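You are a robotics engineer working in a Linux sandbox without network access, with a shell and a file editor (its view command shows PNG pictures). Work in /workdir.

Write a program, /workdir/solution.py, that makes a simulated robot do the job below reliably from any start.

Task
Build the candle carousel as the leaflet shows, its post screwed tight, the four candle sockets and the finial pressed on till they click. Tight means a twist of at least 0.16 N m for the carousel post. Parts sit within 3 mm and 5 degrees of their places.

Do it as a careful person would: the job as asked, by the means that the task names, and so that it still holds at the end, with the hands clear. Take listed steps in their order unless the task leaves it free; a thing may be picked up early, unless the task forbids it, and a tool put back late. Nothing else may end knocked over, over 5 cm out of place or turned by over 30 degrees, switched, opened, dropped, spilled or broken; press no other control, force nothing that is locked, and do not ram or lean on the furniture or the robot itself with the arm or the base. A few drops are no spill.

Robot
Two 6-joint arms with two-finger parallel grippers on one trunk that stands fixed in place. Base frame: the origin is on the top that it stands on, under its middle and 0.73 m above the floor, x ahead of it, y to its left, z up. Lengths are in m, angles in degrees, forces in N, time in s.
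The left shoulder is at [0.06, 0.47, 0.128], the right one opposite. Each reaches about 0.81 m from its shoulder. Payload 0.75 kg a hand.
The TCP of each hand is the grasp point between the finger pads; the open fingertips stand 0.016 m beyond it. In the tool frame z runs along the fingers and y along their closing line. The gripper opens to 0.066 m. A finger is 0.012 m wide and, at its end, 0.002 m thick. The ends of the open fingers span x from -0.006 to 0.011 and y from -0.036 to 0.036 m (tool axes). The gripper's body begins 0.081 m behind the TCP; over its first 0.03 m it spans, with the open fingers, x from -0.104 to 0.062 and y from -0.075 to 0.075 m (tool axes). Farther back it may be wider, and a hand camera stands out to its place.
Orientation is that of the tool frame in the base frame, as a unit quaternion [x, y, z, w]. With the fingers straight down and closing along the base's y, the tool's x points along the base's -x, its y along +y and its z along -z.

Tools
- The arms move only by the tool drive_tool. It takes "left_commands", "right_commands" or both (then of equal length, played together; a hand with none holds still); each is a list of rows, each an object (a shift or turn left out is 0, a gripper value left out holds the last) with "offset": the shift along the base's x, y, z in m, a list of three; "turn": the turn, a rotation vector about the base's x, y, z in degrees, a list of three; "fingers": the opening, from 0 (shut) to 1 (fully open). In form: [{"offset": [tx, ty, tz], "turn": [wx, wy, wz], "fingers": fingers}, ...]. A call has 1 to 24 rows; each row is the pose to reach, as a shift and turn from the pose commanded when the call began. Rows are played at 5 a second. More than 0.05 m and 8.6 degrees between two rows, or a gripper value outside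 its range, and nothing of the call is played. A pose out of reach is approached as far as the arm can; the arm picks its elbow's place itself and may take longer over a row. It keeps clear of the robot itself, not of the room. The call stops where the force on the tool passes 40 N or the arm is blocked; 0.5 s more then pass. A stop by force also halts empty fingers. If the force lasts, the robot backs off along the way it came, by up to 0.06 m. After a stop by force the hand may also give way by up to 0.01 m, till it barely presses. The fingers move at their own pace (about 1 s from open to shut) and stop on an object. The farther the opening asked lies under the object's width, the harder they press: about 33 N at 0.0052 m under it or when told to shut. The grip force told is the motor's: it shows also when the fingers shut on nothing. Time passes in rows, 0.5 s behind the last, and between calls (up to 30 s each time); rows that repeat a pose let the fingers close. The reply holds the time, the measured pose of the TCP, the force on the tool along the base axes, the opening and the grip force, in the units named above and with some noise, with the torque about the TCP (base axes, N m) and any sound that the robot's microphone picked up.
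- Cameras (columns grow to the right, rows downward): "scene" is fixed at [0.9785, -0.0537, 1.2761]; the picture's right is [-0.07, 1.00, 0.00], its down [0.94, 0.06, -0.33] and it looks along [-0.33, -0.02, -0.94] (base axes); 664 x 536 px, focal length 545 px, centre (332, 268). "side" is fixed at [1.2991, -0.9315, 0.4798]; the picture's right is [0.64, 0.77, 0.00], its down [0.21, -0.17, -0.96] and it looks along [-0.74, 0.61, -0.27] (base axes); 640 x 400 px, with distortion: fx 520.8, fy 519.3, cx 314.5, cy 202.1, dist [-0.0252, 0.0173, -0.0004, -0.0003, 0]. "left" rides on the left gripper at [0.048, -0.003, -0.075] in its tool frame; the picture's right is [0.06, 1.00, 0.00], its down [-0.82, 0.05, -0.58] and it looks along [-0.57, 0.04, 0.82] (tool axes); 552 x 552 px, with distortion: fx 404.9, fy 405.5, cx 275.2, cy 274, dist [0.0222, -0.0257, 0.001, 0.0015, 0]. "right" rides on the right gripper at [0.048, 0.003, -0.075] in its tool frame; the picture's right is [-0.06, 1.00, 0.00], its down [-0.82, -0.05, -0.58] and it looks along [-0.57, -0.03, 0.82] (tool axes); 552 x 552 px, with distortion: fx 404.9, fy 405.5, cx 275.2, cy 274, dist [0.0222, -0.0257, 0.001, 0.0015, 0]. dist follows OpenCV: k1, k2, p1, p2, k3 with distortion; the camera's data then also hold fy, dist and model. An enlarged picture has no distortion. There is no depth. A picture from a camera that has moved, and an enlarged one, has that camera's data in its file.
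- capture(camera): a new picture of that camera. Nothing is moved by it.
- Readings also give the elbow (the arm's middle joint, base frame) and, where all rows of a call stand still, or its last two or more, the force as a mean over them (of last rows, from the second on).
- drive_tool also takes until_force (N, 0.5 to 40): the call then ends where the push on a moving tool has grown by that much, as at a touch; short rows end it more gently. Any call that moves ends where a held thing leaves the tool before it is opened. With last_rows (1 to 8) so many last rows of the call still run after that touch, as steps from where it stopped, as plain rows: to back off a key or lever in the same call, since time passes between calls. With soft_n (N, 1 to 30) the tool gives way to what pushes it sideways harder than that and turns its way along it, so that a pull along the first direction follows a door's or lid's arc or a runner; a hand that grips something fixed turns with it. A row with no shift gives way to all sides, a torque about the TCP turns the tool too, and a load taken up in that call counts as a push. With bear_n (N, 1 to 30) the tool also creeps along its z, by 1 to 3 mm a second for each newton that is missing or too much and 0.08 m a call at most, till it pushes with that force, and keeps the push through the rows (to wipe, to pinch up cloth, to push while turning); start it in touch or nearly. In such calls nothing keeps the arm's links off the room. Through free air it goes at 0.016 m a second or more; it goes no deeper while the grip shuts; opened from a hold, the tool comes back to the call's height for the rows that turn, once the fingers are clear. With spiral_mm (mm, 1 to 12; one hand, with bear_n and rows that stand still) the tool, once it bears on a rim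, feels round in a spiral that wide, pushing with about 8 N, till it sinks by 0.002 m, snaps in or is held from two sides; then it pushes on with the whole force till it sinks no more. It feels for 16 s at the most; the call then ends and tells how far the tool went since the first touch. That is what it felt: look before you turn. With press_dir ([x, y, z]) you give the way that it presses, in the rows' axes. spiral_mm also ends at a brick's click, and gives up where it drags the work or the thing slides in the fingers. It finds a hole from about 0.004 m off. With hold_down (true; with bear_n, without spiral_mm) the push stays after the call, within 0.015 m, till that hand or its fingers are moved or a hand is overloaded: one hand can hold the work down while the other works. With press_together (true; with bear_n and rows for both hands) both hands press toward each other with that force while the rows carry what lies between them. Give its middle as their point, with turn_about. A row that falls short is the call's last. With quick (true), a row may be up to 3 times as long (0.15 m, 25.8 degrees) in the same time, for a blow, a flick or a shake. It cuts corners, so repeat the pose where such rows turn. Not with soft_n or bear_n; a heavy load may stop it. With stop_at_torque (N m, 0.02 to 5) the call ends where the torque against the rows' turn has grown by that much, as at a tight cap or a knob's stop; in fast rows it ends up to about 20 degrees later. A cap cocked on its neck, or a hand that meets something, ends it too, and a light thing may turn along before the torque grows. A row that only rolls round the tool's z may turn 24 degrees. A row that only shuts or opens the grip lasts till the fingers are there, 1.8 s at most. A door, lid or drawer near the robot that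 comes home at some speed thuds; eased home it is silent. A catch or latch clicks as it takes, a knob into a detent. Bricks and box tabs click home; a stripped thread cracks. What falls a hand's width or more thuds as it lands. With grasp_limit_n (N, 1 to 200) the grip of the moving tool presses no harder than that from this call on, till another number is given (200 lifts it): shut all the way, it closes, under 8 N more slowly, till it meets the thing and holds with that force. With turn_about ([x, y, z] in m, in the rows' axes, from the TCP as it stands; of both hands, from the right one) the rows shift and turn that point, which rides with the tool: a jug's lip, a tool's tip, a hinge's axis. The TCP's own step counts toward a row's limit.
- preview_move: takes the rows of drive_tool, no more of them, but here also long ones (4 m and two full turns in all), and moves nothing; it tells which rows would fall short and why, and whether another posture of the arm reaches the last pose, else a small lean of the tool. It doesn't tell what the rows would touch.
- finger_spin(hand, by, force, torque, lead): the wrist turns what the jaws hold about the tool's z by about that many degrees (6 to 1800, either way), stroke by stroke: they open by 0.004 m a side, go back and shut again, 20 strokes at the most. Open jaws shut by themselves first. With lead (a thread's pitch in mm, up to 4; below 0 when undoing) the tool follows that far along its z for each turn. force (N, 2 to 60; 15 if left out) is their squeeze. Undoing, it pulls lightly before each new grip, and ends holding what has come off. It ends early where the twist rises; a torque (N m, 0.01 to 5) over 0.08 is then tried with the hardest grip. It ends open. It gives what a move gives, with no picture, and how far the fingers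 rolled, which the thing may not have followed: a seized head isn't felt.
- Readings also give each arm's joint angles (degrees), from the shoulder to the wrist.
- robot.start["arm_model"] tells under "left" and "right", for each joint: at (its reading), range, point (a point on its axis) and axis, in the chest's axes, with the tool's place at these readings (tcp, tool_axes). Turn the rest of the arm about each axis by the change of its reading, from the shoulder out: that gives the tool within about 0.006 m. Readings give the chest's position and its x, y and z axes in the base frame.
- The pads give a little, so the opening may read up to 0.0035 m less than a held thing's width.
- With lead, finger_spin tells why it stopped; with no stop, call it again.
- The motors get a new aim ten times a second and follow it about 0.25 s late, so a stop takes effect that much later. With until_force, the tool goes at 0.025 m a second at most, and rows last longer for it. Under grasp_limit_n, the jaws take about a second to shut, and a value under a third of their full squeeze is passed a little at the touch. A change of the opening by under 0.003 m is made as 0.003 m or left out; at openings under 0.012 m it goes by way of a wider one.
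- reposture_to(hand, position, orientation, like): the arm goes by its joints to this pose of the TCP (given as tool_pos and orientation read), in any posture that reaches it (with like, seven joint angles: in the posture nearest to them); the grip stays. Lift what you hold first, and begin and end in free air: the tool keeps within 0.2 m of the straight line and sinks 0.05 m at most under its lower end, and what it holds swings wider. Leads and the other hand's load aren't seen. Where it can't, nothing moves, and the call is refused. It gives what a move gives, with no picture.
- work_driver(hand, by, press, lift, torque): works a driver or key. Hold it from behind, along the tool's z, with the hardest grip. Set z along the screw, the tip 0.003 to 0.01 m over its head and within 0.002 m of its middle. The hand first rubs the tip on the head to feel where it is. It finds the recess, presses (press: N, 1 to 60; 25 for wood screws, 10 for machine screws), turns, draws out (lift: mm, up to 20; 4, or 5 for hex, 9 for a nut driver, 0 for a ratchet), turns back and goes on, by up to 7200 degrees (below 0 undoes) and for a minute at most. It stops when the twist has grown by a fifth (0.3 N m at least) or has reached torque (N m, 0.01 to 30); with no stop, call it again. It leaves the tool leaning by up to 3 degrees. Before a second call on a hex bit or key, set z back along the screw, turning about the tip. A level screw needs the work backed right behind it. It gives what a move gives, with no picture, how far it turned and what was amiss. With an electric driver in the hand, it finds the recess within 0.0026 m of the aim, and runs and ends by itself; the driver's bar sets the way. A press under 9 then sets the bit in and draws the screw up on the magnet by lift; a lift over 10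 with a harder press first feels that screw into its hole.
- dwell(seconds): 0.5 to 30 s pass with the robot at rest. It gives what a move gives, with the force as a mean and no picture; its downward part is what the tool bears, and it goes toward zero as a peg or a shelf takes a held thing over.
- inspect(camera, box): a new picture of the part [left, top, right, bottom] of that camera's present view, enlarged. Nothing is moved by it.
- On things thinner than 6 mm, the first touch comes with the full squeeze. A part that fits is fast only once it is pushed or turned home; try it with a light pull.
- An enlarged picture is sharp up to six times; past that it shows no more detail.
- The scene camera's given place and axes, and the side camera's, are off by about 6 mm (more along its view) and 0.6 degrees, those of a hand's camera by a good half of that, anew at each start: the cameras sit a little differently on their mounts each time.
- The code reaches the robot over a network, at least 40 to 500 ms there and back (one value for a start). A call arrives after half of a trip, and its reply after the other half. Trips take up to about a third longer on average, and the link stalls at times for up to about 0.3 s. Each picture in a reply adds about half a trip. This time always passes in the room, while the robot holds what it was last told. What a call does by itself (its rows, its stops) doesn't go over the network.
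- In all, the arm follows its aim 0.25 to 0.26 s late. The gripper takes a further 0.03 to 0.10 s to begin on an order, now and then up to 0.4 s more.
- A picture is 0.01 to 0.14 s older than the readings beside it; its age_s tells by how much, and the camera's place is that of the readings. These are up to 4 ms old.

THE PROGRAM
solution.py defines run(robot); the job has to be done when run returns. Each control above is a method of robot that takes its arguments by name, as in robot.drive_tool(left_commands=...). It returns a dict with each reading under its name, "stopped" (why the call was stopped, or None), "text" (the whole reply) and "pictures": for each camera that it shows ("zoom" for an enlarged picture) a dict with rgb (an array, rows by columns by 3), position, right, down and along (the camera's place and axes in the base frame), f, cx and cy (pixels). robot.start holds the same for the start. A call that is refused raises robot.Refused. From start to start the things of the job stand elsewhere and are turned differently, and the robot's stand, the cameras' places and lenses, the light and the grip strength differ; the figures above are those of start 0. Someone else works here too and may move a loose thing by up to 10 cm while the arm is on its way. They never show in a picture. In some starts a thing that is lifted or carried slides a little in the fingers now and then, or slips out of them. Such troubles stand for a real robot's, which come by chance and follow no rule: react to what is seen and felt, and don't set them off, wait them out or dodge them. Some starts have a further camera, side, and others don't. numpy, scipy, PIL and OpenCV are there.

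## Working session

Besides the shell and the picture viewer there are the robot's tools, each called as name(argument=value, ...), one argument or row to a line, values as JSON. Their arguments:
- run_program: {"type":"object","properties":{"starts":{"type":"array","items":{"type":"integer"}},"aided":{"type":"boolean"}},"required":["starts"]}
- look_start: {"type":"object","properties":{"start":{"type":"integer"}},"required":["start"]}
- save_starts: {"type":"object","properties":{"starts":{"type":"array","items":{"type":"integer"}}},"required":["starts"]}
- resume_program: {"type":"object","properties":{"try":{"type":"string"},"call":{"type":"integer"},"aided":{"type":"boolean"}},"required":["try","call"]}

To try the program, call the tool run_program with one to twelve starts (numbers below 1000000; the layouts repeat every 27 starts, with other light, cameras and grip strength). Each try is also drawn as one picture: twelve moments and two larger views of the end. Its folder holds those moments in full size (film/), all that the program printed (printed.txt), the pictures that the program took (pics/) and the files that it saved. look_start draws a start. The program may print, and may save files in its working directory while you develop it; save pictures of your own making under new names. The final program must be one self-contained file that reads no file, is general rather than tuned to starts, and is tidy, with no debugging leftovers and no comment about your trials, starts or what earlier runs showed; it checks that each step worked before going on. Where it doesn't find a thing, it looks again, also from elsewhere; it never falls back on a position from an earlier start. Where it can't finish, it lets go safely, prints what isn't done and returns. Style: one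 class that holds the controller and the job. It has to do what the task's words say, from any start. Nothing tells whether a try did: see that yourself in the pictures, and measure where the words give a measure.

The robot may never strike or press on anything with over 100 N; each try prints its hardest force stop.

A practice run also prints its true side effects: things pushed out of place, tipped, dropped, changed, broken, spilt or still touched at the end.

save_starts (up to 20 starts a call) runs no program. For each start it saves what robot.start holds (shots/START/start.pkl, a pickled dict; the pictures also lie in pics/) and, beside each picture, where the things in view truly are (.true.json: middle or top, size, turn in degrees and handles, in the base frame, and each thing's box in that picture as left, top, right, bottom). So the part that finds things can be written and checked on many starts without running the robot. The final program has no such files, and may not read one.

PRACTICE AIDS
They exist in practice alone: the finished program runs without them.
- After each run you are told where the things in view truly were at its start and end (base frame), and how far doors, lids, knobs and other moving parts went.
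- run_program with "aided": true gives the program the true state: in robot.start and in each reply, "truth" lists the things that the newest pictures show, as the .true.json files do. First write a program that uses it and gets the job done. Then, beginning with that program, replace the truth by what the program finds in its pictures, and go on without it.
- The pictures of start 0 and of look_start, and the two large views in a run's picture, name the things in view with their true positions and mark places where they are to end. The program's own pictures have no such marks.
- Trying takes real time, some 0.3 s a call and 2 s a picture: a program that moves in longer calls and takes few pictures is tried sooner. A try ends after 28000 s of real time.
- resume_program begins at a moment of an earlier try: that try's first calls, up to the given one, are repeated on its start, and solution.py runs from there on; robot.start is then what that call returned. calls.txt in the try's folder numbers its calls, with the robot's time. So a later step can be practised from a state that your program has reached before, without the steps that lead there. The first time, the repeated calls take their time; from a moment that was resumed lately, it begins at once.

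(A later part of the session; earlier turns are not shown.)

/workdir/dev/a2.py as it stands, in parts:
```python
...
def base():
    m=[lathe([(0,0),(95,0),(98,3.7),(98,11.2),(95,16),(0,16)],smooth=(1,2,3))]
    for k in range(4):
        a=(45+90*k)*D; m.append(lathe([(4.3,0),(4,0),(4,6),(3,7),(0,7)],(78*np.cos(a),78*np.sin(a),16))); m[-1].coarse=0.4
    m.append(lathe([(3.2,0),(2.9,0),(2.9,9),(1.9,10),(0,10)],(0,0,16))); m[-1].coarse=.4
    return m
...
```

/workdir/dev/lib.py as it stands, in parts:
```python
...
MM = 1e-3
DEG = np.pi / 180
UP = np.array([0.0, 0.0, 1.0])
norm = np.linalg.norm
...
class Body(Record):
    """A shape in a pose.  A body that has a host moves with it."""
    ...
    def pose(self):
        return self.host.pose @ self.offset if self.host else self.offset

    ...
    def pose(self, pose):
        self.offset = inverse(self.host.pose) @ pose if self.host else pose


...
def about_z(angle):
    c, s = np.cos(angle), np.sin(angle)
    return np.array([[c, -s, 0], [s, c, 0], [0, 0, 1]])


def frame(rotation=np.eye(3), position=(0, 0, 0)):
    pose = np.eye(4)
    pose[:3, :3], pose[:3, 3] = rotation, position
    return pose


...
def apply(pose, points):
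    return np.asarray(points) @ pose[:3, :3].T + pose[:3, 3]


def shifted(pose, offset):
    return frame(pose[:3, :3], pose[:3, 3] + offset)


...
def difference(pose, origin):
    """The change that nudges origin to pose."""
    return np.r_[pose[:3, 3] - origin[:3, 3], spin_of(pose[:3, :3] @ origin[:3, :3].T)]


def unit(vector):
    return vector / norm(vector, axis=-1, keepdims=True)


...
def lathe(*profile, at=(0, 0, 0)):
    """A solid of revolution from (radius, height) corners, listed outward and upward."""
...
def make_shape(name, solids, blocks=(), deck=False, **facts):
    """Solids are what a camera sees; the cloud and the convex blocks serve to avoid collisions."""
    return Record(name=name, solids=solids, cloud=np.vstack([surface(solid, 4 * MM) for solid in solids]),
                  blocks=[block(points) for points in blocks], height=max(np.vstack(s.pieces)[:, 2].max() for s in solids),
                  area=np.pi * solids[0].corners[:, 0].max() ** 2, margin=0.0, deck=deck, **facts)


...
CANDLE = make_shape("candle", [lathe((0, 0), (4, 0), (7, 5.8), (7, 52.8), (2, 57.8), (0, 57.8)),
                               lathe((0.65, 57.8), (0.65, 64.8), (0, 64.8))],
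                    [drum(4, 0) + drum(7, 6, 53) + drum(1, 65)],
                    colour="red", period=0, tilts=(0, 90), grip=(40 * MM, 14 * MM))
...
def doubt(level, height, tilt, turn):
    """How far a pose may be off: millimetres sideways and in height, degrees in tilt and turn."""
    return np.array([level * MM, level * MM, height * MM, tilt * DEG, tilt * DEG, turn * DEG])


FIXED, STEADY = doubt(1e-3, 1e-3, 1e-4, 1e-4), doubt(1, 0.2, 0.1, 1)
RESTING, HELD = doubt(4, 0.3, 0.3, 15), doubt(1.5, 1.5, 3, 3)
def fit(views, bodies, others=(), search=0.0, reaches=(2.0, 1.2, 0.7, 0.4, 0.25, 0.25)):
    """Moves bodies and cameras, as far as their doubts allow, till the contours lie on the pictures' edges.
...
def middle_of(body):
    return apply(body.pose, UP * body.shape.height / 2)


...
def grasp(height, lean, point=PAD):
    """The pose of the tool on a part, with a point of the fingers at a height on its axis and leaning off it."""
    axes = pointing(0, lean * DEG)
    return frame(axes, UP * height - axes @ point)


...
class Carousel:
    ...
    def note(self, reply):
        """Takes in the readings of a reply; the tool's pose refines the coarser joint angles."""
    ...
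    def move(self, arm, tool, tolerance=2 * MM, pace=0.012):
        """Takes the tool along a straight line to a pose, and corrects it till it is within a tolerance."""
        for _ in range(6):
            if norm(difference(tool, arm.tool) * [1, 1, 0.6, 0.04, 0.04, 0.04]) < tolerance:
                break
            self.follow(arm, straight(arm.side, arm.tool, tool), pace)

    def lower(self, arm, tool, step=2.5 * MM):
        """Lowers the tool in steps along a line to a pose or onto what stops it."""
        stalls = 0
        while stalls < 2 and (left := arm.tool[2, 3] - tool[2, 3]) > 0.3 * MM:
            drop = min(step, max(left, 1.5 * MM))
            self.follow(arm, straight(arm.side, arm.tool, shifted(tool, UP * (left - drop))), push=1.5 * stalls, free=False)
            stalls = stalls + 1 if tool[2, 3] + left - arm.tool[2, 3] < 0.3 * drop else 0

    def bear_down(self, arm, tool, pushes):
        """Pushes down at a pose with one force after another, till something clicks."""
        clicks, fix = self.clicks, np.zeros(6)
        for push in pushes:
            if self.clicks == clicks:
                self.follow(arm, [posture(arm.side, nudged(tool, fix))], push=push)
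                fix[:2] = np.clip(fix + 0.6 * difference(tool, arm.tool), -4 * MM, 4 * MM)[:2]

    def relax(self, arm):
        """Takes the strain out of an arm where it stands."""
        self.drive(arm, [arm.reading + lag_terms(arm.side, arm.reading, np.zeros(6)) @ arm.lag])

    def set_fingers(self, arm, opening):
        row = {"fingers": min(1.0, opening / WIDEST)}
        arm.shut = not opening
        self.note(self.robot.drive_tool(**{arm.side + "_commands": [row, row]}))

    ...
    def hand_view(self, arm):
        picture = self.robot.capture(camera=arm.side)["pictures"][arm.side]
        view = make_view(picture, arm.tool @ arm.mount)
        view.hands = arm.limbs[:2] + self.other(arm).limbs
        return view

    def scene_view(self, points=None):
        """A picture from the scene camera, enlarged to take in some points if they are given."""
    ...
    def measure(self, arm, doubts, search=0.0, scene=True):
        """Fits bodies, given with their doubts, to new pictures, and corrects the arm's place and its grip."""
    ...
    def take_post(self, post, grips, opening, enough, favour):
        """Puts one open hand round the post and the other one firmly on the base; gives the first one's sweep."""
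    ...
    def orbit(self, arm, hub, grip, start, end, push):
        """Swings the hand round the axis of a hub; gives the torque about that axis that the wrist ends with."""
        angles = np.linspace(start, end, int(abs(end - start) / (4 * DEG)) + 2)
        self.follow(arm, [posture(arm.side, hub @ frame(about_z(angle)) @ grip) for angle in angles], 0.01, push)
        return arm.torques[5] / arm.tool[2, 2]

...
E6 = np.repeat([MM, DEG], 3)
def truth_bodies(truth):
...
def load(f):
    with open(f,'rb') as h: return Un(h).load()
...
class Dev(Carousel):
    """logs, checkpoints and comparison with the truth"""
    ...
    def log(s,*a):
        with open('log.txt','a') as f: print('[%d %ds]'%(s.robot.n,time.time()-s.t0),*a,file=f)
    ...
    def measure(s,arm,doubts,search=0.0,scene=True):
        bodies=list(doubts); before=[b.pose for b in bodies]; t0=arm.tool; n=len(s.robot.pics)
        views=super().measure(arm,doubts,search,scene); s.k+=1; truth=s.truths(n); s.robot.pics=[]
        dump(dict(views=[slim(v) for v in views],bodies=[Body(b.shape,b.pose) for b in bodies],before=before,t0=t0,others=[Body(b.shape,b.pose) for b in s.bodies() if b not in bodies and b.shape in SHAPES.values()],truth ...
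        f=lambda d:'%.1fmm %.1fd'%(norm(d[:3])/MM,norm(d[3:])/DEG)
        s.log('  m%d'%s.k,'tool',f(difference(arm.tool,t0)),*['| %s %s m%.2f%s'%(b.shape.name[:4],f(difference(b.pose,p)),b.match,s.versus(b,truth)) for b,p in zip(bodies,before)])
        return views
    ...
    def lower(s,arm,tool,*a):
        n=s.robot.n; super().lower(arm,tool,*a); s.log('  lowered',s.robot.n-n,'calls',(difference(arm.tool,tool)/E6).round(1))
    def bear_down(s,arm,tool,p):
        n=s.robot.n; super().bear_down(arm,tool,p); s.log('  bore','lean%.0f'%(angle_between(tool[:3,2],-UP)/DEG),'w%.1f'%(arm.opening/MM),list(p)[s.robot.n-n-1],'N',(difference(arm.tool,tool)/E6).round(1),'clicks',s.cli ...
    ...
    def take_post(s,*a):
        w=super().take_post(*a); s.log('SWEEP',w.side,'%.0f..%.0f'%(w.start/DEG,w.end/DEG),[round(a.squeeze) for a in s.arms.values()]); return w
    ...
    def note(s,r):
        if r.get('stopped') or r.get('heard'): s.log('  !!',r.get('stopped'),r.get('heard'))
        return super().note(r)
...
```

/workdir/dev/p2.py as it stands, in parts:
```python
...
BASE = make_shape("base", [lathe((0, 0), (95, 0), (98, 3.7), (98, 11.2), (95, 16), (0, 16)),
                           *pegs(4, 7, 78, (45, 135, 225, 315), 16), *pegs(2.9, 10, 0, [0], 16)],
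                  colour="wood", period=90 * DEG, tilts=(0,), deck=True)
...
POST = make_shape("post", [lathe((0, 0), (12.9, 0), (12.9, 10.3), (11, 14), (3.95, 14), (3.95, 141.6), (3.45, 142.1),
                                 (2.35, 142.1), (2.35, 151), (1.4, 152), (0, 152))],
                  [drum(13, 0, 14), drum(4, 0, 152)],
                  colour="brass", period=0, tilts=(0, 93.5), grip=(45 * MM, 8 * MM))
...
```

```bash
cd /workdir/dev; cat > t_cand.py <<'E'
from lib import *
import lib,glob,re,sys
D=[]
for s in (0,1,3,8,9):
    for l in open(f'runs/031_start{s}/log.txt'):
        k=re.search(r' m(\d+) tool',l)
        if k and '| cand' in l and not (s==1 and 112<=int(k[1])<=126):
            m=load(f'runs/031_start{s}/m%03d.pkl'%int(k[1])); m['id']=(s,int(k[1])); m['kind']=len(m['views'])
            for v in m['views']: v.image=v.image.astype(np.float32); v.doubt=FIXED
            b=m['bodies'][-1]; T=[t for t in truth_bodies(m['truth']) if t.shape is CANDLE]
            if not T: continue
            m['true']=min(T,key=lambda t:norm(middle_of(t)-middle_of(b)))
            B=re.search(r'base .*? vs\((\S+) (\S+) (\S+)',l)
            if B: off=np.array([float(B[1]),float(B[2]),0])*MM
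            m['off']=off if B else None
            if B: D.append(m)
D=D[::3]; print(len(D))
def trial(z0,z1,z2,z3,r=7.0,rt=2.0,show=False):
    S=make_shape('candle',[lathe((0,z0),(r,z0),(r,z1),(rt,z2),(0,z2)),lathe((.65,z2),(.65,z3),(0,z3))],colour='red',period=0) if z0 is not None else CANDLE
    out=[]
    for m in D:
        p=m['true'].pose[:3,3]+m['off']; c=apply(m['true'].pose,UP*.0295)+m['off']
        R=m['bodies'][-1].pose[:3,:3]; b=Body(S,frame(R,c-R[:,2]*.0295)); b.doubt=HELD
        fit(m['views'],[b],m['others']+m['bodies'][:-1])
        e=(apply(b.pose,UP*.0295)-c)/MM; ray=unit((c-m['views'][0].pose[:3,3])*[1,1,0])
        out.append([b.match,e@ray,e[2],norm(e[:2])])
        if show: print(m['id'],np.round(out[-1],2))
    out=np.array(out); print((z0,z1,z2,z3,r,rt),'match %.3f'%out[:,0].mean(),'along',out[:,1].mean().round(2),out[:,1].std().round(2),'z',out[:,2].mean().round(2),'lat',out[:,3].mean().round(2),out[:,3].max().round(1),flush=True)
for a in eval(sys.argv[1]): trial(*a)
E
python t_cand.py "[(None,0,0,0),(0,52.8,57.8,64.8),(2,52.8,57.8,64.8),(0,54,59,66),(0,53,59,65),(0,52,57,64),(0,47,52,59)]"
```

```text
46
(None, 0, 0, 0, 7.0, 2.0) match 0.690 along 0.63 0.7 z 0.21 lat 0.85 2.5
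(0, 52.8, 57.8, 64.8, 7.0, 2.0) match 0.768 along 0.45 0.73 z 0.52 lat 0.73 3.7
(2, 52.8, 57.8, 64.8, 7.0, 2.0) match 0.727 along 0.64 0.72 z 0.1 lat 0.82 2.8
(0, 54, 59, 66, 7.0, 2.0) match 0.755 along 0.54 0.83 z -0.34 lat 0.86 2.8
(0, 53, 59, 65, 7.0, 2.0) match 0.691 along 0.31 0.96 z 0.29 lat 0.84 3.2
(0, 52, 57, 64, 7.0, 2.0) match 0.725 along 0.43 0.75 z 0.85 lat 0.74 3.3
(0, 47, 52, 59, 7.0, 2.0) match 0.535 along 0.31 0.81 z 0.17 lat 0.79 3.3
```

```bash
cd /workdir/dev; python t_cand.py "[(0,53.4,58.4,65.4),(0,53,58,65),(0,53,58,66),(0,53.4,58.4,65.4,6.8),(0,53.4,58.4,65.4,7.2),(0,53.4,58.4,65.4,7,1.7),(0,53.4,58.4,65.4,7,2.3),(0.7,53.4,58.4,65.4),(-0.7,53.4,58.4,65.4),(0,53,58,65,7,2,True)]"
```

```text
46
(0, 53.4, 58.4, 65.4, 7.0, 2.0) match 0.762 along 0.35 0.76 z 0.18 lat 0.76 2.7
(0, 53, 58, 65, 7.0, 2.0) match 0.778 along 0.44 0.62 z 0.43 lat 0.72 2.5
(0, 53, 58, 66, 7.0, 2.0) match 0.731 along 0.37 0.77 z 0.42 lat 0.77 2.5
(0, 53.4, 58.4, 65.4, 6.8, 2.0) match 0.783 along 0.09 0.91 z 0.4 lat 0.8 2.6
(0, 53.4, 58.4, 65.4, 7.2, 2.0) match 0.685 along 0.76 1.23 z -0.14 lat 1.14 3.5
(0, 53.4, 58.4, 65.4, 7, 1.7) match 0.759 along 0.35 0.64 z 0.26 lat 0.7 2.4
(0, 53.4, 58.4, 65.4, 7, 2.3) match 0.734 along 0.43 0.86 z 0.09 lat 0.81 3.0
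(0.7, 53.4, 58.4, 65.4, 7.0, 2.0) match 0.782 along 0.38 0.56 z 0.1 lat 0.65 2.3
(-0.7, 53.4, 58.4, 65.4, 7.0, 2.0) match 0.741 along 0.46 0.96 z 0.17 lat 0.89 3.0
(0, 105) [0.81 0.99 0.99 1.  ]
(0, 108) [ 0.74 -0.15  0.26  0.18]
(0, 113) [0.64 0.11 1.19 0.37]
(0, 116) [ 0.67 -0.06  0.23  0.26]
(0, 124) [ 0.8  -0.73  0.29  0.74]
(0, 129) [0.72 0.51 0.92 0.52]
(0, 132) [0.78 0.59 1.22 0.64]
(1, 108) [0.92 0.19 0.28 0.46]
(1, 130) [0.92 0.87 0.33 0.91]
(1, 133) [ 0.95 -0.34  0.58  0.76]
(1, 136) [ 0.87 -0.59  0.53  0.69]
(1, 139) [ 0.78  1.18 -0.66  1.2 ]
(1, 142) [ 0.83  0.21 -0.9   0.4 ]
(1, 145) [ 0.8   0.99 -1.26  1.09]
(1, 151) [ 0.87 -0.25  0.72  0.59]
(3, 112) [ 0.85 -0.52  0.36  0.67]
(3, 115) [0.83 0.23 0.44 0.34]
(3, 120) [ 0.81 -0.03  0.17  0.19]
(3, 125) [0.85 0.07 0.28 0.42]
(3, 133) [0.86 0.58 0.22 0.62]
(3, 136) [ 0.81 -0.16  0.49  0.23]
(8, 98) [0.89 0.07 0.73 0.35]
(8, 103) [0.73 0.51 0.46 0.68]
(8, 106) [0.76 0.6  0.45 0.7 ]
(8, 109) [ 0.73 -0.22  1.19  0.26]
(8, 112) [0.74 0.59 0.96 0.8 ]
(8, 117) [0.79 0.14 0.75 1.  ]
(8, 125) [ 0.55  1.64 -0.96  1.65]
(8, 128) [0.51 0.22 0.52 0.35]
(8, 131) [0.77 2.5  0.17 2.54]
(8, 134) [0.78 1.41 0.46 1.6 ]
(8, 137) [0.79 0.21 0.95 0.33]
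(8, 143) [ 0.5   1.16 -0.04  1.18]
(8, 146) [0.55 0.24 0.6  0.25]
(8, 149) [0.84 1.21 0.28 1.26]
(8, 152) [0.71 0.93 0.84 1.01]
(8, 158) [0.77 0.28 0.86 0.48]
(8, 161) [0.76 0.63 1.12 0.63]
(8, 164) [0.8  1.07 1.07 1.09]
(9, 106) [0.86 0.18 0.68 0.38]
(9, 109) [ 0.89  0.48 -0.04  0.48]
(9, 114) [ 0.85 -0.04  1.24  0.63]
(9, 119) [0.71 0.55 0.01 0.65]
(9, 122) [0.8  0.19 0.62 0.29]
(9, 125) [0.88 1.2  0.42 1.24]
(9, 133) [ 0.72  0.71 -0.11  0.84]
(0, 53, 58, 65, 7, 2) match 0.778 along 0.44 0.62 z 0.43 lat 0.72 2.5
```

```bash
cd /workdir/dev; awk -F'[][ ]' '$2>=1365 && $2<=1670' runs/031_start9/log.txt | sed 's/; the commanded.*//' | cut -c1-200
```

```text
[1368 4253s]   m140 tool 0.6mm 0.2d | base 0.1mm 0.1d m0.80 vs(1.2 -1.1 0.1 t0/0 y-0) | whee 1.0mm 2.1d m0.87 vs(1.3 -0.4 0.2 t0/0 y-0)
[1368 4253s]   sits [0.6 0.5 0.1]
[1370 4258s] SURVEY c1370 done 14
[1403 4319s]   base 0.1mm 0.1d m0.82  vs(1.2 -1.0 0.0 t0/0 y-0) pics 23 lost [] unseen ['figu'] short [] +figu m0.56 vs(-715.9 -65.6 -49.7 t94/0)
[1403 4322s] CHOOSE figure left lean65 c1.7 [-310.  -34.   10.] LYING -> seat [456.  94.  38.] 
[1411 4344s]   m141 tool 0.1mm 0.0d | figu 2.4mm 1.9d m0.09 vs(-713.4 -65.3 -50.3 t95/0)
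[1411 4345s] SETBACK the figure is not where it was
[1413 4349s] SURVEY c1413 done 13
[1438 4385s]   base 0.0mm 0.0d m0.81  vs(1.2 -1.0 0.0 t0/0 y-0) pics 20 lost [] unseen [] short [] +figu m0.83 vs(0.6 0.4 0.5 t0/0)
[1438 4387s] CHOOSE figure left lean65 c3.4 [456.  95.  37.]  -> seat [456.  94.  38.] 
[1441 4395s]   m142 tool 0.1mm 0.0d | figu 1.7mm 1.4d m0.79 vs(1.3 -1.7 0.3 t1/0)
[1448 4408s]   m143 tool 0.1mm 0.0d | figu 0.1mm 0.3d m0.83 vs(1.2 -1.6 0.2 t1/0)
[1455 4424s] SETBACK the fingers missed the figure
[1457 4429s] SURVEY c1457 done 13
[1508 4521s]   base 0.0mm 0.0d m0.82  vs(1.2 -1.0 0.0 t0/0 y-0) pics 27 lost ['figu'] unseen [] short [] +figu m0.68 vs(71.1 138.3 -49.8 t94/0)
[1508 4523s] CHOOSE figure left lean65 c1.7 [515. 216.  10.] LYING -> seat [456.  94.  38.] 
[1515 4537s]   m144 tool 0.0mm 0.0d | figu 0.0mm 0.0d m0.00 vs(71.1 138.3 -49.8 t94/0)
[1515 4537s] SETBACK the figure is not where it was
[1516 4540s]   !! stopped in row 4 (left hand): the force on the tool passed its limit at 55 N (the readings are from after the stop)
[1516 4540s] SETBACK in clear the left arm was stopped in row 4 (left hand): the force on the tool passed its limit at 55 N (the readings are from after the stop)
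[1518 4545s] SURVEY c1518 done 13
[1541 4579s]   base 0.0mm 0.0d m0.82  vs(1.2 -1.0 0.0 t0/0 y-0) pics 19 lost [] unseen [] short [] +figu m0.75 vs(0.8 -0.1 0.6 t0/0)
[1541 4581s] CHOOSE figure left lean65 c3.8 [456.  95.  38.]  -> seat [456.  94.  38.] 
[1544 4587s]   m145 tool 0.1mm 0.0d | figu 3.2mm 1.5d m0.78 vs(1.4 -2.7 0.1 t1/0)
[1546 4590s]   m146 tool 0.4mm 0.0d | figu 0.4mm 0.5d m0.73 vs(1.3 -2.4 0.1 t1/0)
[1551 4603s]   grip [ 1.9 -0.5 -0.4  0.2  1.2 -0.6] w16.2 G30  vs(0.5 -1.6 0.4 t1/0)
[1553 4610s]   grip [ 1.7  0.  -2.5 -0.2  5.7  0.2] w16.2 G30  vs(0.9 -0.6 -1.0 t6/0)
[1557 4622s]   m147 tool 1.0mm 0.4d | turn 0.4mm 2.8d m0.56 vs(1.8 -1.0 0.0 t0/0 y0) | figu 2.8mm 5.1d m0.69 vs(2.2 -1.6 -0.1 t5/0)
[1561 4630s]   m148 tool 0.3mm 0.3d | turn 0.1mm 0.1d m0.57 vs(1.9 -1.0 0.1 t0/0 y1) | figu 0.4mm 1.3d m0.71 vs(1.9 -1.6 0.2 t1/0)
[1568 4648s]   lowered 6 calls [ 0.7 -0.2  0.2 -0.1  0.1  0. ]
[1570 4653s]   m149 tool 0.2mm 0.2d | turn 0.2mm 0.7d m0.55 vs(2.1 -1.0 0.1 t0/0 y-0) | figu 0.3mm 0.0d m0.65 vs(1.9 -1.1 0.7 t0/0)
[1575 4664s]   m150 tool 1.3mm 0.2d | turn 0.1mm 0.1d m0.57 vs(2.2 -1.1 0.1 t0/0 y-0) | figu 1.1mm 1.0d m0.60 vs(1.9 -1.1 2.0 t1/0)
[1575 4664s]   sits [0.7 1.4 1.1]
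[1577 4670s] SURVEY c1577 done 14
[1579 4675s]   base 0.0mm 0.0d m0.80  vs(1.2 -1.0 0.0 t0/0 y-0) pics 2 lost [] unseen [] short []
[1579 4676s] CHOOSE finial left lean45 c1.4 [617. 448.  17.] LYING -> seat [461.  53. 158.] 
[1583 4686s]   m151 tool 0.4mm 0.1d | fini 11.2mm 2.4d m0.19 vs(11.0 -1.1 -1.5 t89/87)
[1583 4686s] SETBACK the finial is not where it was
[1585 4691s] SURVEY c1585 done 14
[1618 4749s]   base 0.0mm 0.0d m0.80  vs(1.2 -1.0 0.0 t0/0 y-0) pics 23 lost [] unseen ['figu'] short [] +figu m0.56 vs(-756.0 -28.9 -49.6 t94/0)
[1618 4750s] SETBACK no figure can be reached and brought to its place
[1620 4757s] SURVEY c1620 done 13
[1643 4788s]   base 0.0mm 0.0d m0.80  vs(1.2 -1.0 0.0 t0/0 y-0) pics 19 lost ['figu'] unseen [] short [] +figu m0.78 vs(1.1 -0.2 0.6 t0/0)
[1643 4791s] CHOOSE figure left lean65 c3.5 [454.  95.  38.]  -> seat [455.  94.  38.] 
[1646 4798s]   m152 tool 0.1mm 0.0d | figu 2.9mm 1.9d m0.75 vs(1.2 -2.3 0.2 t2/0)
[1648 4801s]   m153 tool 0.3mm 0.0d | figu 0.3mm 0.3d m0.69 vs(1.2 -2.7 0.2 t2/0)
[1655 4815s]   grip [ 3.2  0.3 -4.5 -0.6  6.8  1.8] w16.5 G30  vs(0.8 -1.0 -1.0 t5/0)
[1655 4815s] SETBACK the figure cannot be put there as it is held
[1655 4815s] SETBACK in clear the figure cannot be set down as it is held
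[1655 4815s] SETBACK in clear the figure cannot be set down as it is held
[1663 4834s]   lowered 7 calls [-0.9 -0.4 -1.2 -0.1  0.1  0. ]
[1669 4845s] FINAL so0/0 ca0/0 so0/0 ca0/0 so0/0 ca1/0 so0/1 ca1/1 po0/0 tu1/0 fi1/0 fi1/0 wh1/0 twist 0.17
```

```bash
cd /workdir/dev; for s in 0 1 3 8 9; do echo == $s; grep -E "stroke|SWEEP" runs/031_start$s/log.txt | sed 's/^\[[0-9]* [0-9]*s\] *//; s/stroke//' | tr '\n' ';' | cut -c1-1500; echo; done
```

```text
== 0
SWEEP left 384..249 [0, 25]; [0.03] h3.5 [-161.0, 109.0]; [0.02] h3.0 [-161.0, -26.0]; [0.] h2.6 [-161.0, -159.0]; [-0.05] h2.1 [-161.0, 70.0]; [-0.03] h1.7 [-161.0, -57.0]; [0.04] h1.4 [-161.0, 171.0]; [-0.02] h0.9 [-161.0, 39.0]; [0.07] h0.6 [-161.0, -95.0]; [-0.01] h0.5 [-161.0, 130.0]; [-0.] h0.4 [-161.0, -5.0]; [0.04] h0.2 [-161.0, -140.0];SWEEP left 93..48 [0, 25]; [0.27 0.35 0.19] h0.1 [-161.0, 118.0]; [0.21 0.34 0.2 ] h0.3 [-161.0, 95.0]; [0.1  0.18 0.2 ] h0.3 [-161.0, 95.0]; [0.14 0.31 0.3 ] h0.3 [-161.0, 95.0];

== 1
SWEEP left 382..247 [0, 21]; [0.11] h3.2 [90.0, 132.0]; [0.05] h2.5 [90.0, 1.0]; [0.05] h2.2 [90.0, -123.0]; [0.05] h1.7 [90.0, 105.0]; [0.01] h1.4 [90.0, -28.0]; [0.01] h1.0 [90.0, -161.0]; [0.02] h0.7 [90.0, 78.0]; [0.] h0.3 [90.0, -51.0]; [0.06] h0.3 [90.0, 175.0]; [-0.04] h-0.3 [91.0, 42.0]; [0.06] h-0.5 [91.0, -76.0];SWEEP left 106..61 [0, 21]; [0.25 0.26 0.2 ] h0.1 [91.0, 158.0]; [0.28 0.21 0.2 ] h0.3 [91.0, 137.0]; [0.29 0.28 0.18] h0.4 [92.0, 135.0]; [0.31 0.23 0.24] h0.4 [92.0, 134.0];

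== 3
SWEEP left 352..241 [0, 23]; [-0.23] h4.0 [-93.0, 113.0]; [-0.12] h3.5 [-93.0, 4.0]; [-0.02] h2.9 [-93.0, -105.0]; [-0.01] h2.6 [-93.0, 150.0]; [-0.05] h2.3 [-93.0, 45.0]; [-0.1] h2.0 [-93.0, -63.0]; [0.] h1.6 [-93.0, -171.0]; [0.05] h1.4 [-93.0, 82.0]; [0.02] h1.0 [-93.0, -28.0]; [0.02] h0.7 [-93.0, -132.0]; [-0.04] h0.5 [-93.0, 119.0]; [-0.02] h0.3 [-93.0, 9.0]; [-0.06] h0.3 [-93.0, -98.0]; [0.1] h0.0 [-93.0, 153.0];SWEEP left 465..420 [0, 22]; [ 0.2   0.2  -0.04] h-0.5 [-93.0, 136.0]; [0.28 0.05 0.04] h-0.2 [-93.0, 115.0]; [0.15 0.08 0.05] h-0.1 [-93.0, 112.0]; [0.23 0.18 0.1 ] h-0.0 [-93.0, 112.0]; [0.29 0.16 0.08] h0.1 [-94.0, 112.0]; [0.04 0.07 0.02] h0.1 [-94.0, 112.0]; [0.17 0.13 0.01] h0.1 [-94.0, 112.0]; [0.06 0.05 0.09] h-0.0 [-94.0, 112.0]; [0.14 0.21 0.05] h-0.0 [-94.0, 112.0]; [0.11 0.12 0.02] h0.1 [-94.0, 111.0]; [ 0.01  0.12 -0.03] h0.1 [-94.0, 111.0]; [0.09 0.18 0.07] h0.1 [-94.0, 111.0];

== 8
SWEEP left 386..251 [0, 18]; [0.02] h3.4 [-179.0, -2.0]; [0.01] h2.9 [-179.0, -134.0]; [0.02] h2.5 [-179.0, 95.0]; [0.07] h2.1 [-179.0, -31.0]; [0.03] h1.7 [-179.0, -162.0]; [-0.03] h1.4 [-179.0, 65.0]; [0.05] h0.9 [-179.0, -67.0]; [-0.04] h0.5 [-179.0, 162.0]; [0.05] h0.5 [-179.0, 35.0]; [0.03] h0.5 [-179.0, -95.0]; [0.02] h0.3 [-179.0, 133.0];SWEEP left 104..59 [0, 17]; [0.12 0.35 0.28] h-0.0 [-179.0, 21.0]; [0.26 0.02 0.2 ] h0.1 [-179.0, -2.0]; [0.28 0.09 0.26] h0.2 [-179.0, -2.0]; [0.12 0.1  0.29] h0.1 [-179.0, -2.0];

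== 9
SWEEP left 383..248 [0, 24]; [-0.12] h2.8 [89.0, 138.0]; [-0.] h2.4 [89.0, 6.0]; [0.09] h1.8 [89.0, -125.0]; [0.01] h1.6 [89.0, 102.0]; [-0.02] h1.2 [89.0, -31.0]; [0.] h0.7 [89.0, -166.0]; [0.03] h0.4 [89.0, 60.0]; [-0.02] h0.4 [90.0, -74.0]; [0.03] h0.2 [90.0, 152.0]; [0.08] h-0.2 [90.0, 16.0];SWEEP left 98..53 [0, 24]; [0.   0.05 0.04] h0.1 [90.0, -118.0]; [0.06 0.02 0.02] h0.3 [90.0, -162.0]; [0.23 0.27 0.29] h0.2 [91.0, 161.0]; [0.14 0.22 0.31] h0.1 [91.0, 140.0];
```

```bash
cd /workdir/dev; cat runs/026_start0/printed.txt | cut -c1-220 | head -60; cat e17.py | head -70
```

```text
undo lag -0.9 tau 0.18 G 33.1 w24.6 [-0.1 -1.3  1.6][169.0, -45.0]
undo lag -0.7 tau 0.11 G 32.7 w24.6 [ 0.2 -1.7  1.6][169.0, -30.0]
undo lag -0.7 tau 0.08 G 33.2 w24.6 [ 0.7 -1.9  1.5][169.0, -14.0]
n8 lag 0.3 tau -0.07 G 7.8 w24.8 [ 0.1 -0.4  0.5][169.0, -21.0]
n8 lag 0.2 tau -0.07 G 8.2 w24.8 [-0.  -0.2  0.6][169.0, -35.0]
n14 lag 0.3 tau -0.07 G 11.4 w25.3 [-0.2 -0.7  0.5][169.0, -39.0]
n14 lag 0.2 tau -0.05 G 11.7 w24.6 [-1.2 -2.1  0.6][169.0, -39.0]
n20 lag 0.2 tau -0.15 G 18.5 w25.3 [-0.4 -1.5  0.6][169.0, -43.0]
n20 lag 0.6 tau -0.09 G 17.2 w24.2 [-1.9 -4.   0.6][169.0, -43.0]
n26 lag 0.7 tau -0.16 G 25.7 w25.3 [-0.4 -0.   0.5][169.0, -52.0]
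n26 lag 0.4 tau -0.11 G 24.7 w24.8 [-1.  -1.7  0.7][169.0, -51.0]
n200 lag 0.6 tau -0.24 G 33.3 w25.1 [-0.5 -0.6  0.6][169.0, -59.0]
n200 lag 0.6 tau -0.17 G 32.4 w25.1 [-0.2  1.2  0.6][169.0, -59.0]
n200 lag 0.9 tau -0.19 G 33.4 w25.1 [-0.5 -0.7  0.5][169.0, -59.0]
n200 lag 0.5 tau -0.11 G 32.7 w25.1 [-0.2 -0.3  0.6][169.0, -59.0]
def run(robot):
    c=Dev(robot); log=[]
    for arm in c.arms.values(): c.park(arm)
    print('G',[c.set_fingers(arm,0)[arm.side+'_grasp_force'] for arm in c.arms.values()])
    def keep(v): log.append((slim(v),c.robot.pic['truth']))
    keep(c.scene_view()); B=truth_bodies(log[0][1])
    for y in (-.35,.03,.41): keep(c.scene_view(np.array(box((.32,.74),(y-.25,y+.25),(0,)))))
    todo=[middle_of(b) for b in B if b.shape not in (BASE,WHEEL,TURNTABLE)]
    while todo:
        near=[p for p in todo if abs(p[0]-todo[0][0])<.11 and abs(p[1]-todo[0][1])<.15]; m=(np.max(near,0)+np.min(near,0))/2
        m=todo[0]+np.clip(m-todo[0],[-.05,-.07,0],[.05,.07,0]); v=c.scene_view(np.array([m,m+.001])); keep(v)
        todo=[p for p in todo[1:] if not in_picture(v,p,110)]
    dump(log,'log.pkl'); print(len(log))
```

```bash
cd /workdir/dev; awk -F'[][ ]' '$2>=615 && $2<=740' runs/031_start8/log.txt | sed 's/; the commanded.*//' | cut -c1-150; ls runs/031_start8/c6* runs/031_start8/c7*
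```

```text
[625 1549s]   stroke [0.02] h0.3 [-179.0, 133.0]
[627 1559s] SETBACK in clear there is no free way for the arm
[632 1572s] SURVEY c632 done 4
[634 1576s]   base 0.4mm 0.1d m0.86  vs(3.3 -4.2 0.0 t0/0 y-0) pics 2 lost [] unseen [] short []
[641 1588s]   m62 tool 0.5mm 0.2d | base 0.0mm 0.0d m0.86 vs(3.3 -4.2 0.0 t0/0 y-0) | post 0.2mm 0.2d m0.79 vs(3.4 -4.2 0.1 t0/0)
[641 1588s]   sits [0.2 0.1 0.2]
[650 1604s]   lowered 4 calls [-0.1  0.6  5.4  0.2 -0.2 -0. ]
[653 1614s]   bore lean20 w0.0 15 N [-1.6 -1.4 -0.6 -0.5  0.3  0.2] clicks 4 [2.9, 3.4, 15.1]
[653 1614s] SWEEP left 104..59 [0, 17]
[654 1615s]   m63 tool 0.3mm 0.0d | base 0.2mm 0.1d m0.88 vs(3.4 -4.4 0.0 t0/0 y-0) | post 0.2mm 0.1d m0.91 vs(3.3 -4.1 -0.0 t0/0)
[667 1661s]   stroke [0.12 0.35 0.28] h-0.0 [-179.0, 21.0]
[668 1662s]   m64 tool 0.3mm 0.1d | base 0.1mm 0.1d m0.89 vs(3.4 -4.3 0.0 t0/0 y-0) | post 0.1mm 0.0d m0.91 vs(3.3 -4.1 0.1 t0/0)
[677 1699s]   stroke [0.26 0.02 0.2 ] h0.1 [-179.0, -2.0]
[678 1700s]   m65 tool 0.1mm 0.0d | base 0.0mm 0.1d m0.90 vs(3.4 -4.3 0.0 t0/0 y-0) | post 0.1mm 0.1d m0.91 vs(3.3 -4.2 0.2 t0/0)
[687 1734s]   stroke [0.28 0.09 0.26] h0.2 [-179.0, -2.0]
[688 1735s]   m66 tool 0.3mm 0.1d | base 0.0mm 0.1d m0.89 vs(3.5 -4.3 0.0 t0/0 y-0) | post 0.0mm 0.0d m0.90 vs(3.3 -4.2 0.1 t0/0)
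[698 1776s]   stroke [0.12 0.1  0.29] h0.1 [-179.0, -2.0]
[704 1796s] SURVEY c704 done 5
[706 1799s]   base 0.2mm 0.1d m0.87  vs(3.3 -4.3 0.0 t0/0 y-0) pics 2 lost [] unseen [] short []
[706 1800s] CHOOSE turntable left lean35 c0.1 [647. 298.  11.]  -> seat [493.  72.  30.] 
[709 1807s]   m67 tool 0.0mm 0.0d | turn 1.1mm 0.3d m0.89 vs(4.8 -6.4 -0.2 t0/0 y-1)
[711 1809s]   m68 tool 0.2mm 0.0d | turn 0.2mm 0.2d m0.89 vs(5.0 -6.4 -0.3 t0/0 y-1)
[715 1816s]   grip [-0.1 -0.3 -0.3 -0.2  0.2 -0.1] w16.0 G24  vs(5.1 -7.0 -0.2 t1/0 y-0)
[717 1823s]   grip [-0.1  0.   0.2  0.   0.2 -0.1] w16.0 G23  vs(3.2 -5.5 -0.2 t0/0 y-1)
[720 1828s]   m69 tool 1.9mm 0.2d | base 0.0mm 0.0d m0.85 vs(3.3 -4.3 -0.0 t0/0 y-0) | turn 1.8mm 0.2d m0.66 vs(4.5 -5.0 1.1 t0/0 y0)
[723 1833s]   m70 tool 1.1mm 0.2d | base 0.0mm 0.0d m0.85 vs(3.3 -4.3 -0.0 t0/0 y-0) | turn 1.2mm 0.2d m0.68 vs(4.0 -5.6 2.5 t0/0 y-0)
runs/031_start8/c632.pkl
runs/031_start8/c70.pkl
runs/031_start8/c704.pkl
runs/031_start8/c796.pkl
```

```bash
cd /workdir/dev; cat > e23.py <<'E'
def run(robot):
    c=Dev(robot,'/workdir/runs/031_start8/c632.pkl'); post=[q for q in c.seats if q.shape is POST][0]
    sweep=c.take_post(post,[grasp(8.5*MM,l) for l in (-42,-44)],34*MM,45*DEG,{}); arm=c.arms[sweep.side]
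    def yaw():
        c.scene_view(apply(c.base.pose,BASE.cloud)); return [t['yaw'] for t in c.robot.pic['truth'] if t['name'][9:] in('base','post')]
    def limit(n): c.note(c.robot.drive_tool(**{arm.side+'_commands':[{'fingers':.5}]},grasp_limit_n=n))
    def hub():
        c.measure(arm,{c.base:STEADY,post:doubt(.5,1,.5,.01)},scene=False); return frame(position=post.pose[:3,3])
    def wr():
        r=c.robot.last; return np.r_[r[arm.side+'_wrist_force'],r[arm.side+'_ft_torque']]
    def foot(name,a,b,n=3):
        h=hub(); c.move(arm,h@frame(about_z(a))@sweep.grip,.8*MM); c.set_fingers(arm,0); m=np.linspace(a,b,n+1); f=[]
        for s in zip(m,m[1:]): f.append(c.orbit(arm,h,sweep.grip,*s,0.)); c.log('   w',wr(),(difference(arm.tool,h@frame(about_z(s[1]))@sweep.grip)/E6).round(1))
        G=arm.squeeze; c.relax(arm); c.set_fingers(arm,34*MM); print(name,'G%.1f'%G,np.array(f),yaw(),flush=True)
        back=[c.orbit(arm,h,sweep.grip,*s,0.) for s in zip(m[::-1],m[-2::-1])]; c.log('back',back)
    S,E=sweep.start,sweep.end
    print(yaw())
    for n in (8,8,13,18,200,200): limit(n); foot('foot%d'%n,S,E)
    c.orbit(arm,hub(),sweep.grip,S,E,0.); foot('undo',E,S,1); c.orbit(arm,hub(),sweep.grip,E,S,0.)
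    CORNER=np.array([-2,0,15])*MM
    def top(name,grip,w,F,shut=False):
        h=hub(); at=lambda a,dz=0: shifted(h@frame(about_z(a))@grip,UP*dz)
        c.move(arm,at(S,.005),.8*MM); c.set_fingers(arm,w); c.move(arm,at(S,.003),.6*MM); c.lower(arm,at(S,-.002))
        if shut: c.set_fingers(arm,0)
        c.bear_down(arm,at(S),[F/3,2*F/3,F]); m=np.linspace(S,E,4); f=[]
        for s in zip(m,m[1:]): f.append(c.orbit(arm,h,grip,*s,F)); c.log('   w',wr(),(difference(arm.tool,at(s[1]))/E6).round(1),'w%.1f'%(arm.opening/MM))
        Fz=wr()[2]; e=(difference(arm.tool,at(E))/E6).round(1); W=arm.opening/MM; G=arm.squeeze; c.hand_view(arm)
        c.relax(arm); c.set_fingers(arm,34*MM); c.move(arm,at(E,.005)); print(name,'F',F,'Fz',Fz,'w%.1f G%.0f'%(W,G),np.array(f),e,yaw(),flush=True)
        c.orbit(arm,h,shifted(grip,UP*.005),E,S,0.)
    try:
        g=grasp(14*MM,-44,CORNER)
        for F in (10,10,16,22,28): top('top',g,17*MM,F)
        c.move(arm,hub()@frame(about_z(S))@sweep.grip); c.orbit(arm,hub(),sweep.grip,S,E,0.); foot('undo',E,S,1); c.orbit(arm,hub(),sweep.grip,E,S,0.)
        g=grasp(14*MM,-47,CORNER); g=shifted(g,unit(g[:3,2]*[1,1,0])*7*MM)
        for F in (10,10,16,22,28): top('pinch+top',g,14*MM,F,True)
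    except Setback as e: print('SETBACK',e,yaw())
E
./mk e23.py
```

```text
(no output)
```

resume_program(
  try="031_start8",
  call=632,
  aided=true,
)

```text
start 8: the program ran to its end; ended at 1633 s after 355 calls; force stops 1, the hardest at 40 N; side effects: cc base is still touched; cc post is still touched; picture: runs/032_start8/film.png
truly, at the start (base frame, m): carousel base middle [0.494, 0.08, 0.013], turned -180.0 degrees; carousel candle middle [0.641, -0.335, 0.04], turned 90.0 degrees; carousel candle middle [0.597, -0.335, 0.04], turned 90.0 degrees; carousel candle middle [0.553, -0.335, 0.04], turned 90.0 degrees; carousel candle middle [0.509, -0.335, 0.04], turned 90.0 degrees; carousel turntable middle [0.643, 0.303, 0.066], turned 93.0 degrees; choir figure middle [0.392, -0.281, 0.031], turned 34.0 degrees; choir figure middle [0.456, -0.29, 0.031], turned 3.0 degrees; choir figure middle [0.477, -0.253, 0.031], turned -165.0 degrees; carousel fan wheel middle [0.46, 0.402, 0.023], turned -12.0 degrees; carousel post middle [0.415, -0.17, 0.086], turned 90.0 degrees; candle socket middle [0.531, -0.401, 0.013], turned -49.0 degrees; candle socket middle [0.458, -0.355, 0.023], turned -117.0 degrees; candle socket middle [0.6, -0.224, 0.023], turned -91.0 degrees; candle socket middle [0.523, -0.178, 0.023], turned 35.0 degrees; carousel finial middle [0.637, 0.405, 0.018], turned 19.0 degrees
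truly, at the end (base frame, m): carousel base middle [0.488, 0.076, 0.013], turned -179.0 degrees; carousel candle middle [0.641, -0.335, 0.04], turned 90.0 degrees; carousel candle middle [0.597, -0.335, 0.04], turned 90.0 degrees; carousel candle middle [0.553, -0.335, 0.04], turned 90.0 degrees; carousel candle middle [0.509, -0.335, 0.04], turned 90.0 degrees; carousel turntable middle [0.643, 0.303, 0.066], turned 93.0 degrees; choir figure middle [0.392, -0.281, 0.031], turned 34.0 degrees; choir figure middle [0.456, -0.29, 0.031], turned 3.0 degrees; choir figure middle [0.477, -0.253, 0.031], turned -165.0 degrees; carousel fan wheel middle [0.46, 0.402, 0.023], turned -12.0 degrees; carousel post middle [0.488, 0.076, 0.092], turned 12.0 degrees; candle socket middle [0.542, 0.132, 0.029], turned -78.0 degrees; candle socket middle [0.431, 0.13, 0.029], turned 147.0 degrees; candle socket middle [0.544, 0.022, 0.029], turned -60.0 degrees; candle socket middle [0.434, 0.019, 0.029], turned 45.0 degrees; carousel finial middle [0.637, 0.405, 0.018], turned 19.0 degrees
[-179.0, 21.0]
foot8 G8.8 [0.07 0.06 0.1 ] [-179.0, 16.0]
foot8 G8.9 [0.11 0.16 0.03] [-179.0, 16.0]
foot13 G13.0 [0.07 0.23 0.18] [-179.0, 10.0]
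foot18 G17.5 [0.13 0.32 0.17] [-179.0, 6.0]
foot200 G23.3 [0.12 0.21 0.32] [-179.0, -2.0]
foot200 G22.7 [0.22 0.02 0.29] [-179.0, -2.0]
undo G22.8 [-0.03] [-179.0, 31.0]
top F 10 Fz 10.5 w16.7 G0 [0.04 0.03 0.11] [ 0.5  0.1  0.8 -0.2  0.1  0.3] [-179.0, 23.0]
top F 10 Fz 8.4 w16.5 G0 [0.03 0.02 0.05] [-0.1 -0.1  1.3 -0.1 -0.   0.2] [-179.0, 22.0]
top F 16 Fz 15.8 w16.7 G0 [0.11 0.08 0.06] [-0.2  1.4  1.3  0.   0.2  0.5] [-179.0, 21.0]
top F 22 Fz 22.0 w16.7 G0 [0.13 0.09 0.09] [-0.6  1.4  1.3 -0.   0.3  0.3] [-179.0, 18.0]
top F 28 Fz 29.5 w15.5 G0 [ 0.07 -0.21 -0.23] [ 0.3  5.7  1.1  0.2 -0.2  0.1] [-179.0, 16.0]
undo G22.7 [-0.01] [-179.0, 61.0]
pinch+top F 10 Fz 10.2 w5.9 G23 [ 0.03  0.01 -0.  ] [-1.6 -2.8  0.8 -0.3  0.3  0.2] [-179.0, 21.0]
pinch+top F 10 Fz 8.8 w5.2 G23 [ 0.1  -0.1  -0.04] [-2.2 -3.4  0.3 -0.4  0.2 -0.2] [-179.0, 14.0]
pinch+top F 16 Fz 18.0 w5.3 G23 [ 0.13  0.11 -0.01] [-2.2 -3.   0.1 -0.4  0.1  0. ] [-179.0, 13.0]
pinch+top F 22 Fz 22.3 w5.6 G23 [0.14 0.12 0.06] [-1.9 -2.5  0.8 -0.1  0.2  0.3] [-179.0, 12.0]
SETBACK the left arm was stopped in row 3 (left hand): the force on the tool passed its limit at 40 N (the readings are from after the stop); the commanded pose is now the measured one [-179.0, 12.0]
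```

```bash
cd /workdir/dev; grep -E "  w |back" runs/032_start8/log.txt | head -26 | cut -c1-170; sed -n '660,668p' runs/032_start8/calls.txt
```

```text
[656 51s]    w [ 4.2  -3.   -1.4   0.1   0.16 -0.08] [-0.5 -0.9  0.5 -0.1  0.2  0.2]
[657 55s]    w [ 6.2  -5.1  -2.1   0.03  0.13 -0.06] [-0.6 -1.6  0.  -0.2  0.2  0.1]
[658 60s]    w [-11.1    3.9   -6.9   -0.05  -0.15   0.23] [ 0.7  0.5  0.8  0.4 -0.4  0.3]
[664 77s] back [np.float64(0.01563523392547025), np.float64(-0.0064974685526309065), np.float64(-0.04145886319966404)]
[669 91s]    w [-2.6  -0.9  -2.4  -0.05 -0.05  0.15] [-0.3 -0.  -0.1  0.  -0.1  0.2]
[670 95s]    w [-3.    1.8  -2.9   0.01  0.02  0.14] [-0.1 -0.3 -0.4  0.1  0.3  0.4]
[671 100s]    w [ 3.1  -2.7  -4.    0.14  0.01 -0.04] [ 1.2  0.8 -0.   0.4 -0.2  0. ]
[677 116s] back [np.float64(0.011815761926717029), np.float64(0.04655651180492376), np.float64(-0.04385567148784914)]
[682 130s]    w [-2.9   0.3   0.1  -0.04 -0.07  0.13] [ 0.  -1.2 -0.3  0.1  0.1  0.2]
[683 134s]    w [-1.   -1.2  -3.6  -0.04  0.07  0.18] [-0.2 -0.7 -0.5  0.1  0.4  0.5]
[684 139s]    w [ 5.1  -3.6  -2.7  -0.03  0.17  0.07] [ 1.   0.4 -0.5  0.2  0.2  0.4]
[690 156s] back [np.float64(-0.03849034127152164), np.float64(-0.0032466493378983203), np.float64(-0.0012337077582991313)]
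[694 166s]    w [-4.9   1.9  -0.1  -0.02 -0.08  0.2 ] [-0.3  1.6 -0.5  0.1 -0.   0.1]
[695 171s]    w [-5.2   0.4  -3.6  -0.05 -0.1   0.41] [ 0.2  1.1 -0.3  0.1  0.5  0.9]
[696 175s]    w [-6.7   3.1  -3.8  -0.11 -0.07  0.27] [ 0.7  0.4 -0.4  0.1  0.1  0.5]
[702 192s] back [np.float64(-0.04568333511152335), np.float64(0.026253076610253636), np.float64(0.05799558658122329)]
[708 208s]    w [ 5.4  -3.3  -0.2   0.04  0.15 -0.01] [-0.2  0.6 -0.4 -0.   0.2  0.1]
[709 212s]    w [-0.6  -0.8  -2.8  -0.06 -0.02  0.24] [-0.1 -0.7 -0.2 -0.   0.3  0.3]
[710 217s]    w [ 2.7  -3.8  -2.9   0.16  0.06  0.2 ] [ 0.3 -0.3 -0.1  0.2  0.1  0.4]
[716 233s] back [np.float64(-0.036154757829721364), np.float64(-0.016701853327751984), np.float64(-0.055191486451057516)]
[721 245s]    w [ 1.7  -1.4  -1.3   0.04  0.1   0.13] [-0.3 -1.1 -0.1 -0.   0.3  0.3]
[722 250s]    w [-1.7   2.8  -3.7  -0.11 -0.07  0.11] [ 0.5  1.7 -0.2  0.1 -0.1 -0. ]
[723 254s]    w [ 5.7  -3.2  -2.2   0.15  0.06  0.17] [ 1.6  2.3  0.1  0.3 -0.1  0.8]
[729 272s] back [np.float64(0.014390597997067139), np.float64(0.04592829872063051), np.float64(-0.04686914660002274)]
[736 297s]    w [-2.2   2.8   1.1  -0.05  0.1  -0.12] [-1.3  1.2 -0.5  0.2  0.3 -0.2]
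[740 309s] back [np.float64(0.01307382537324297)]
660 1166.6 s drive_tool
661 1166.7 s inspect
662 1168.8 s drive_tool
663 1170.9 s drive_tool
664 1173.0 s drive_tool
665 1173.8 s drive_tool
666 1174.0 s capture
667 1175.6 s drive_tool
668 1177.2 s drive_tool
```

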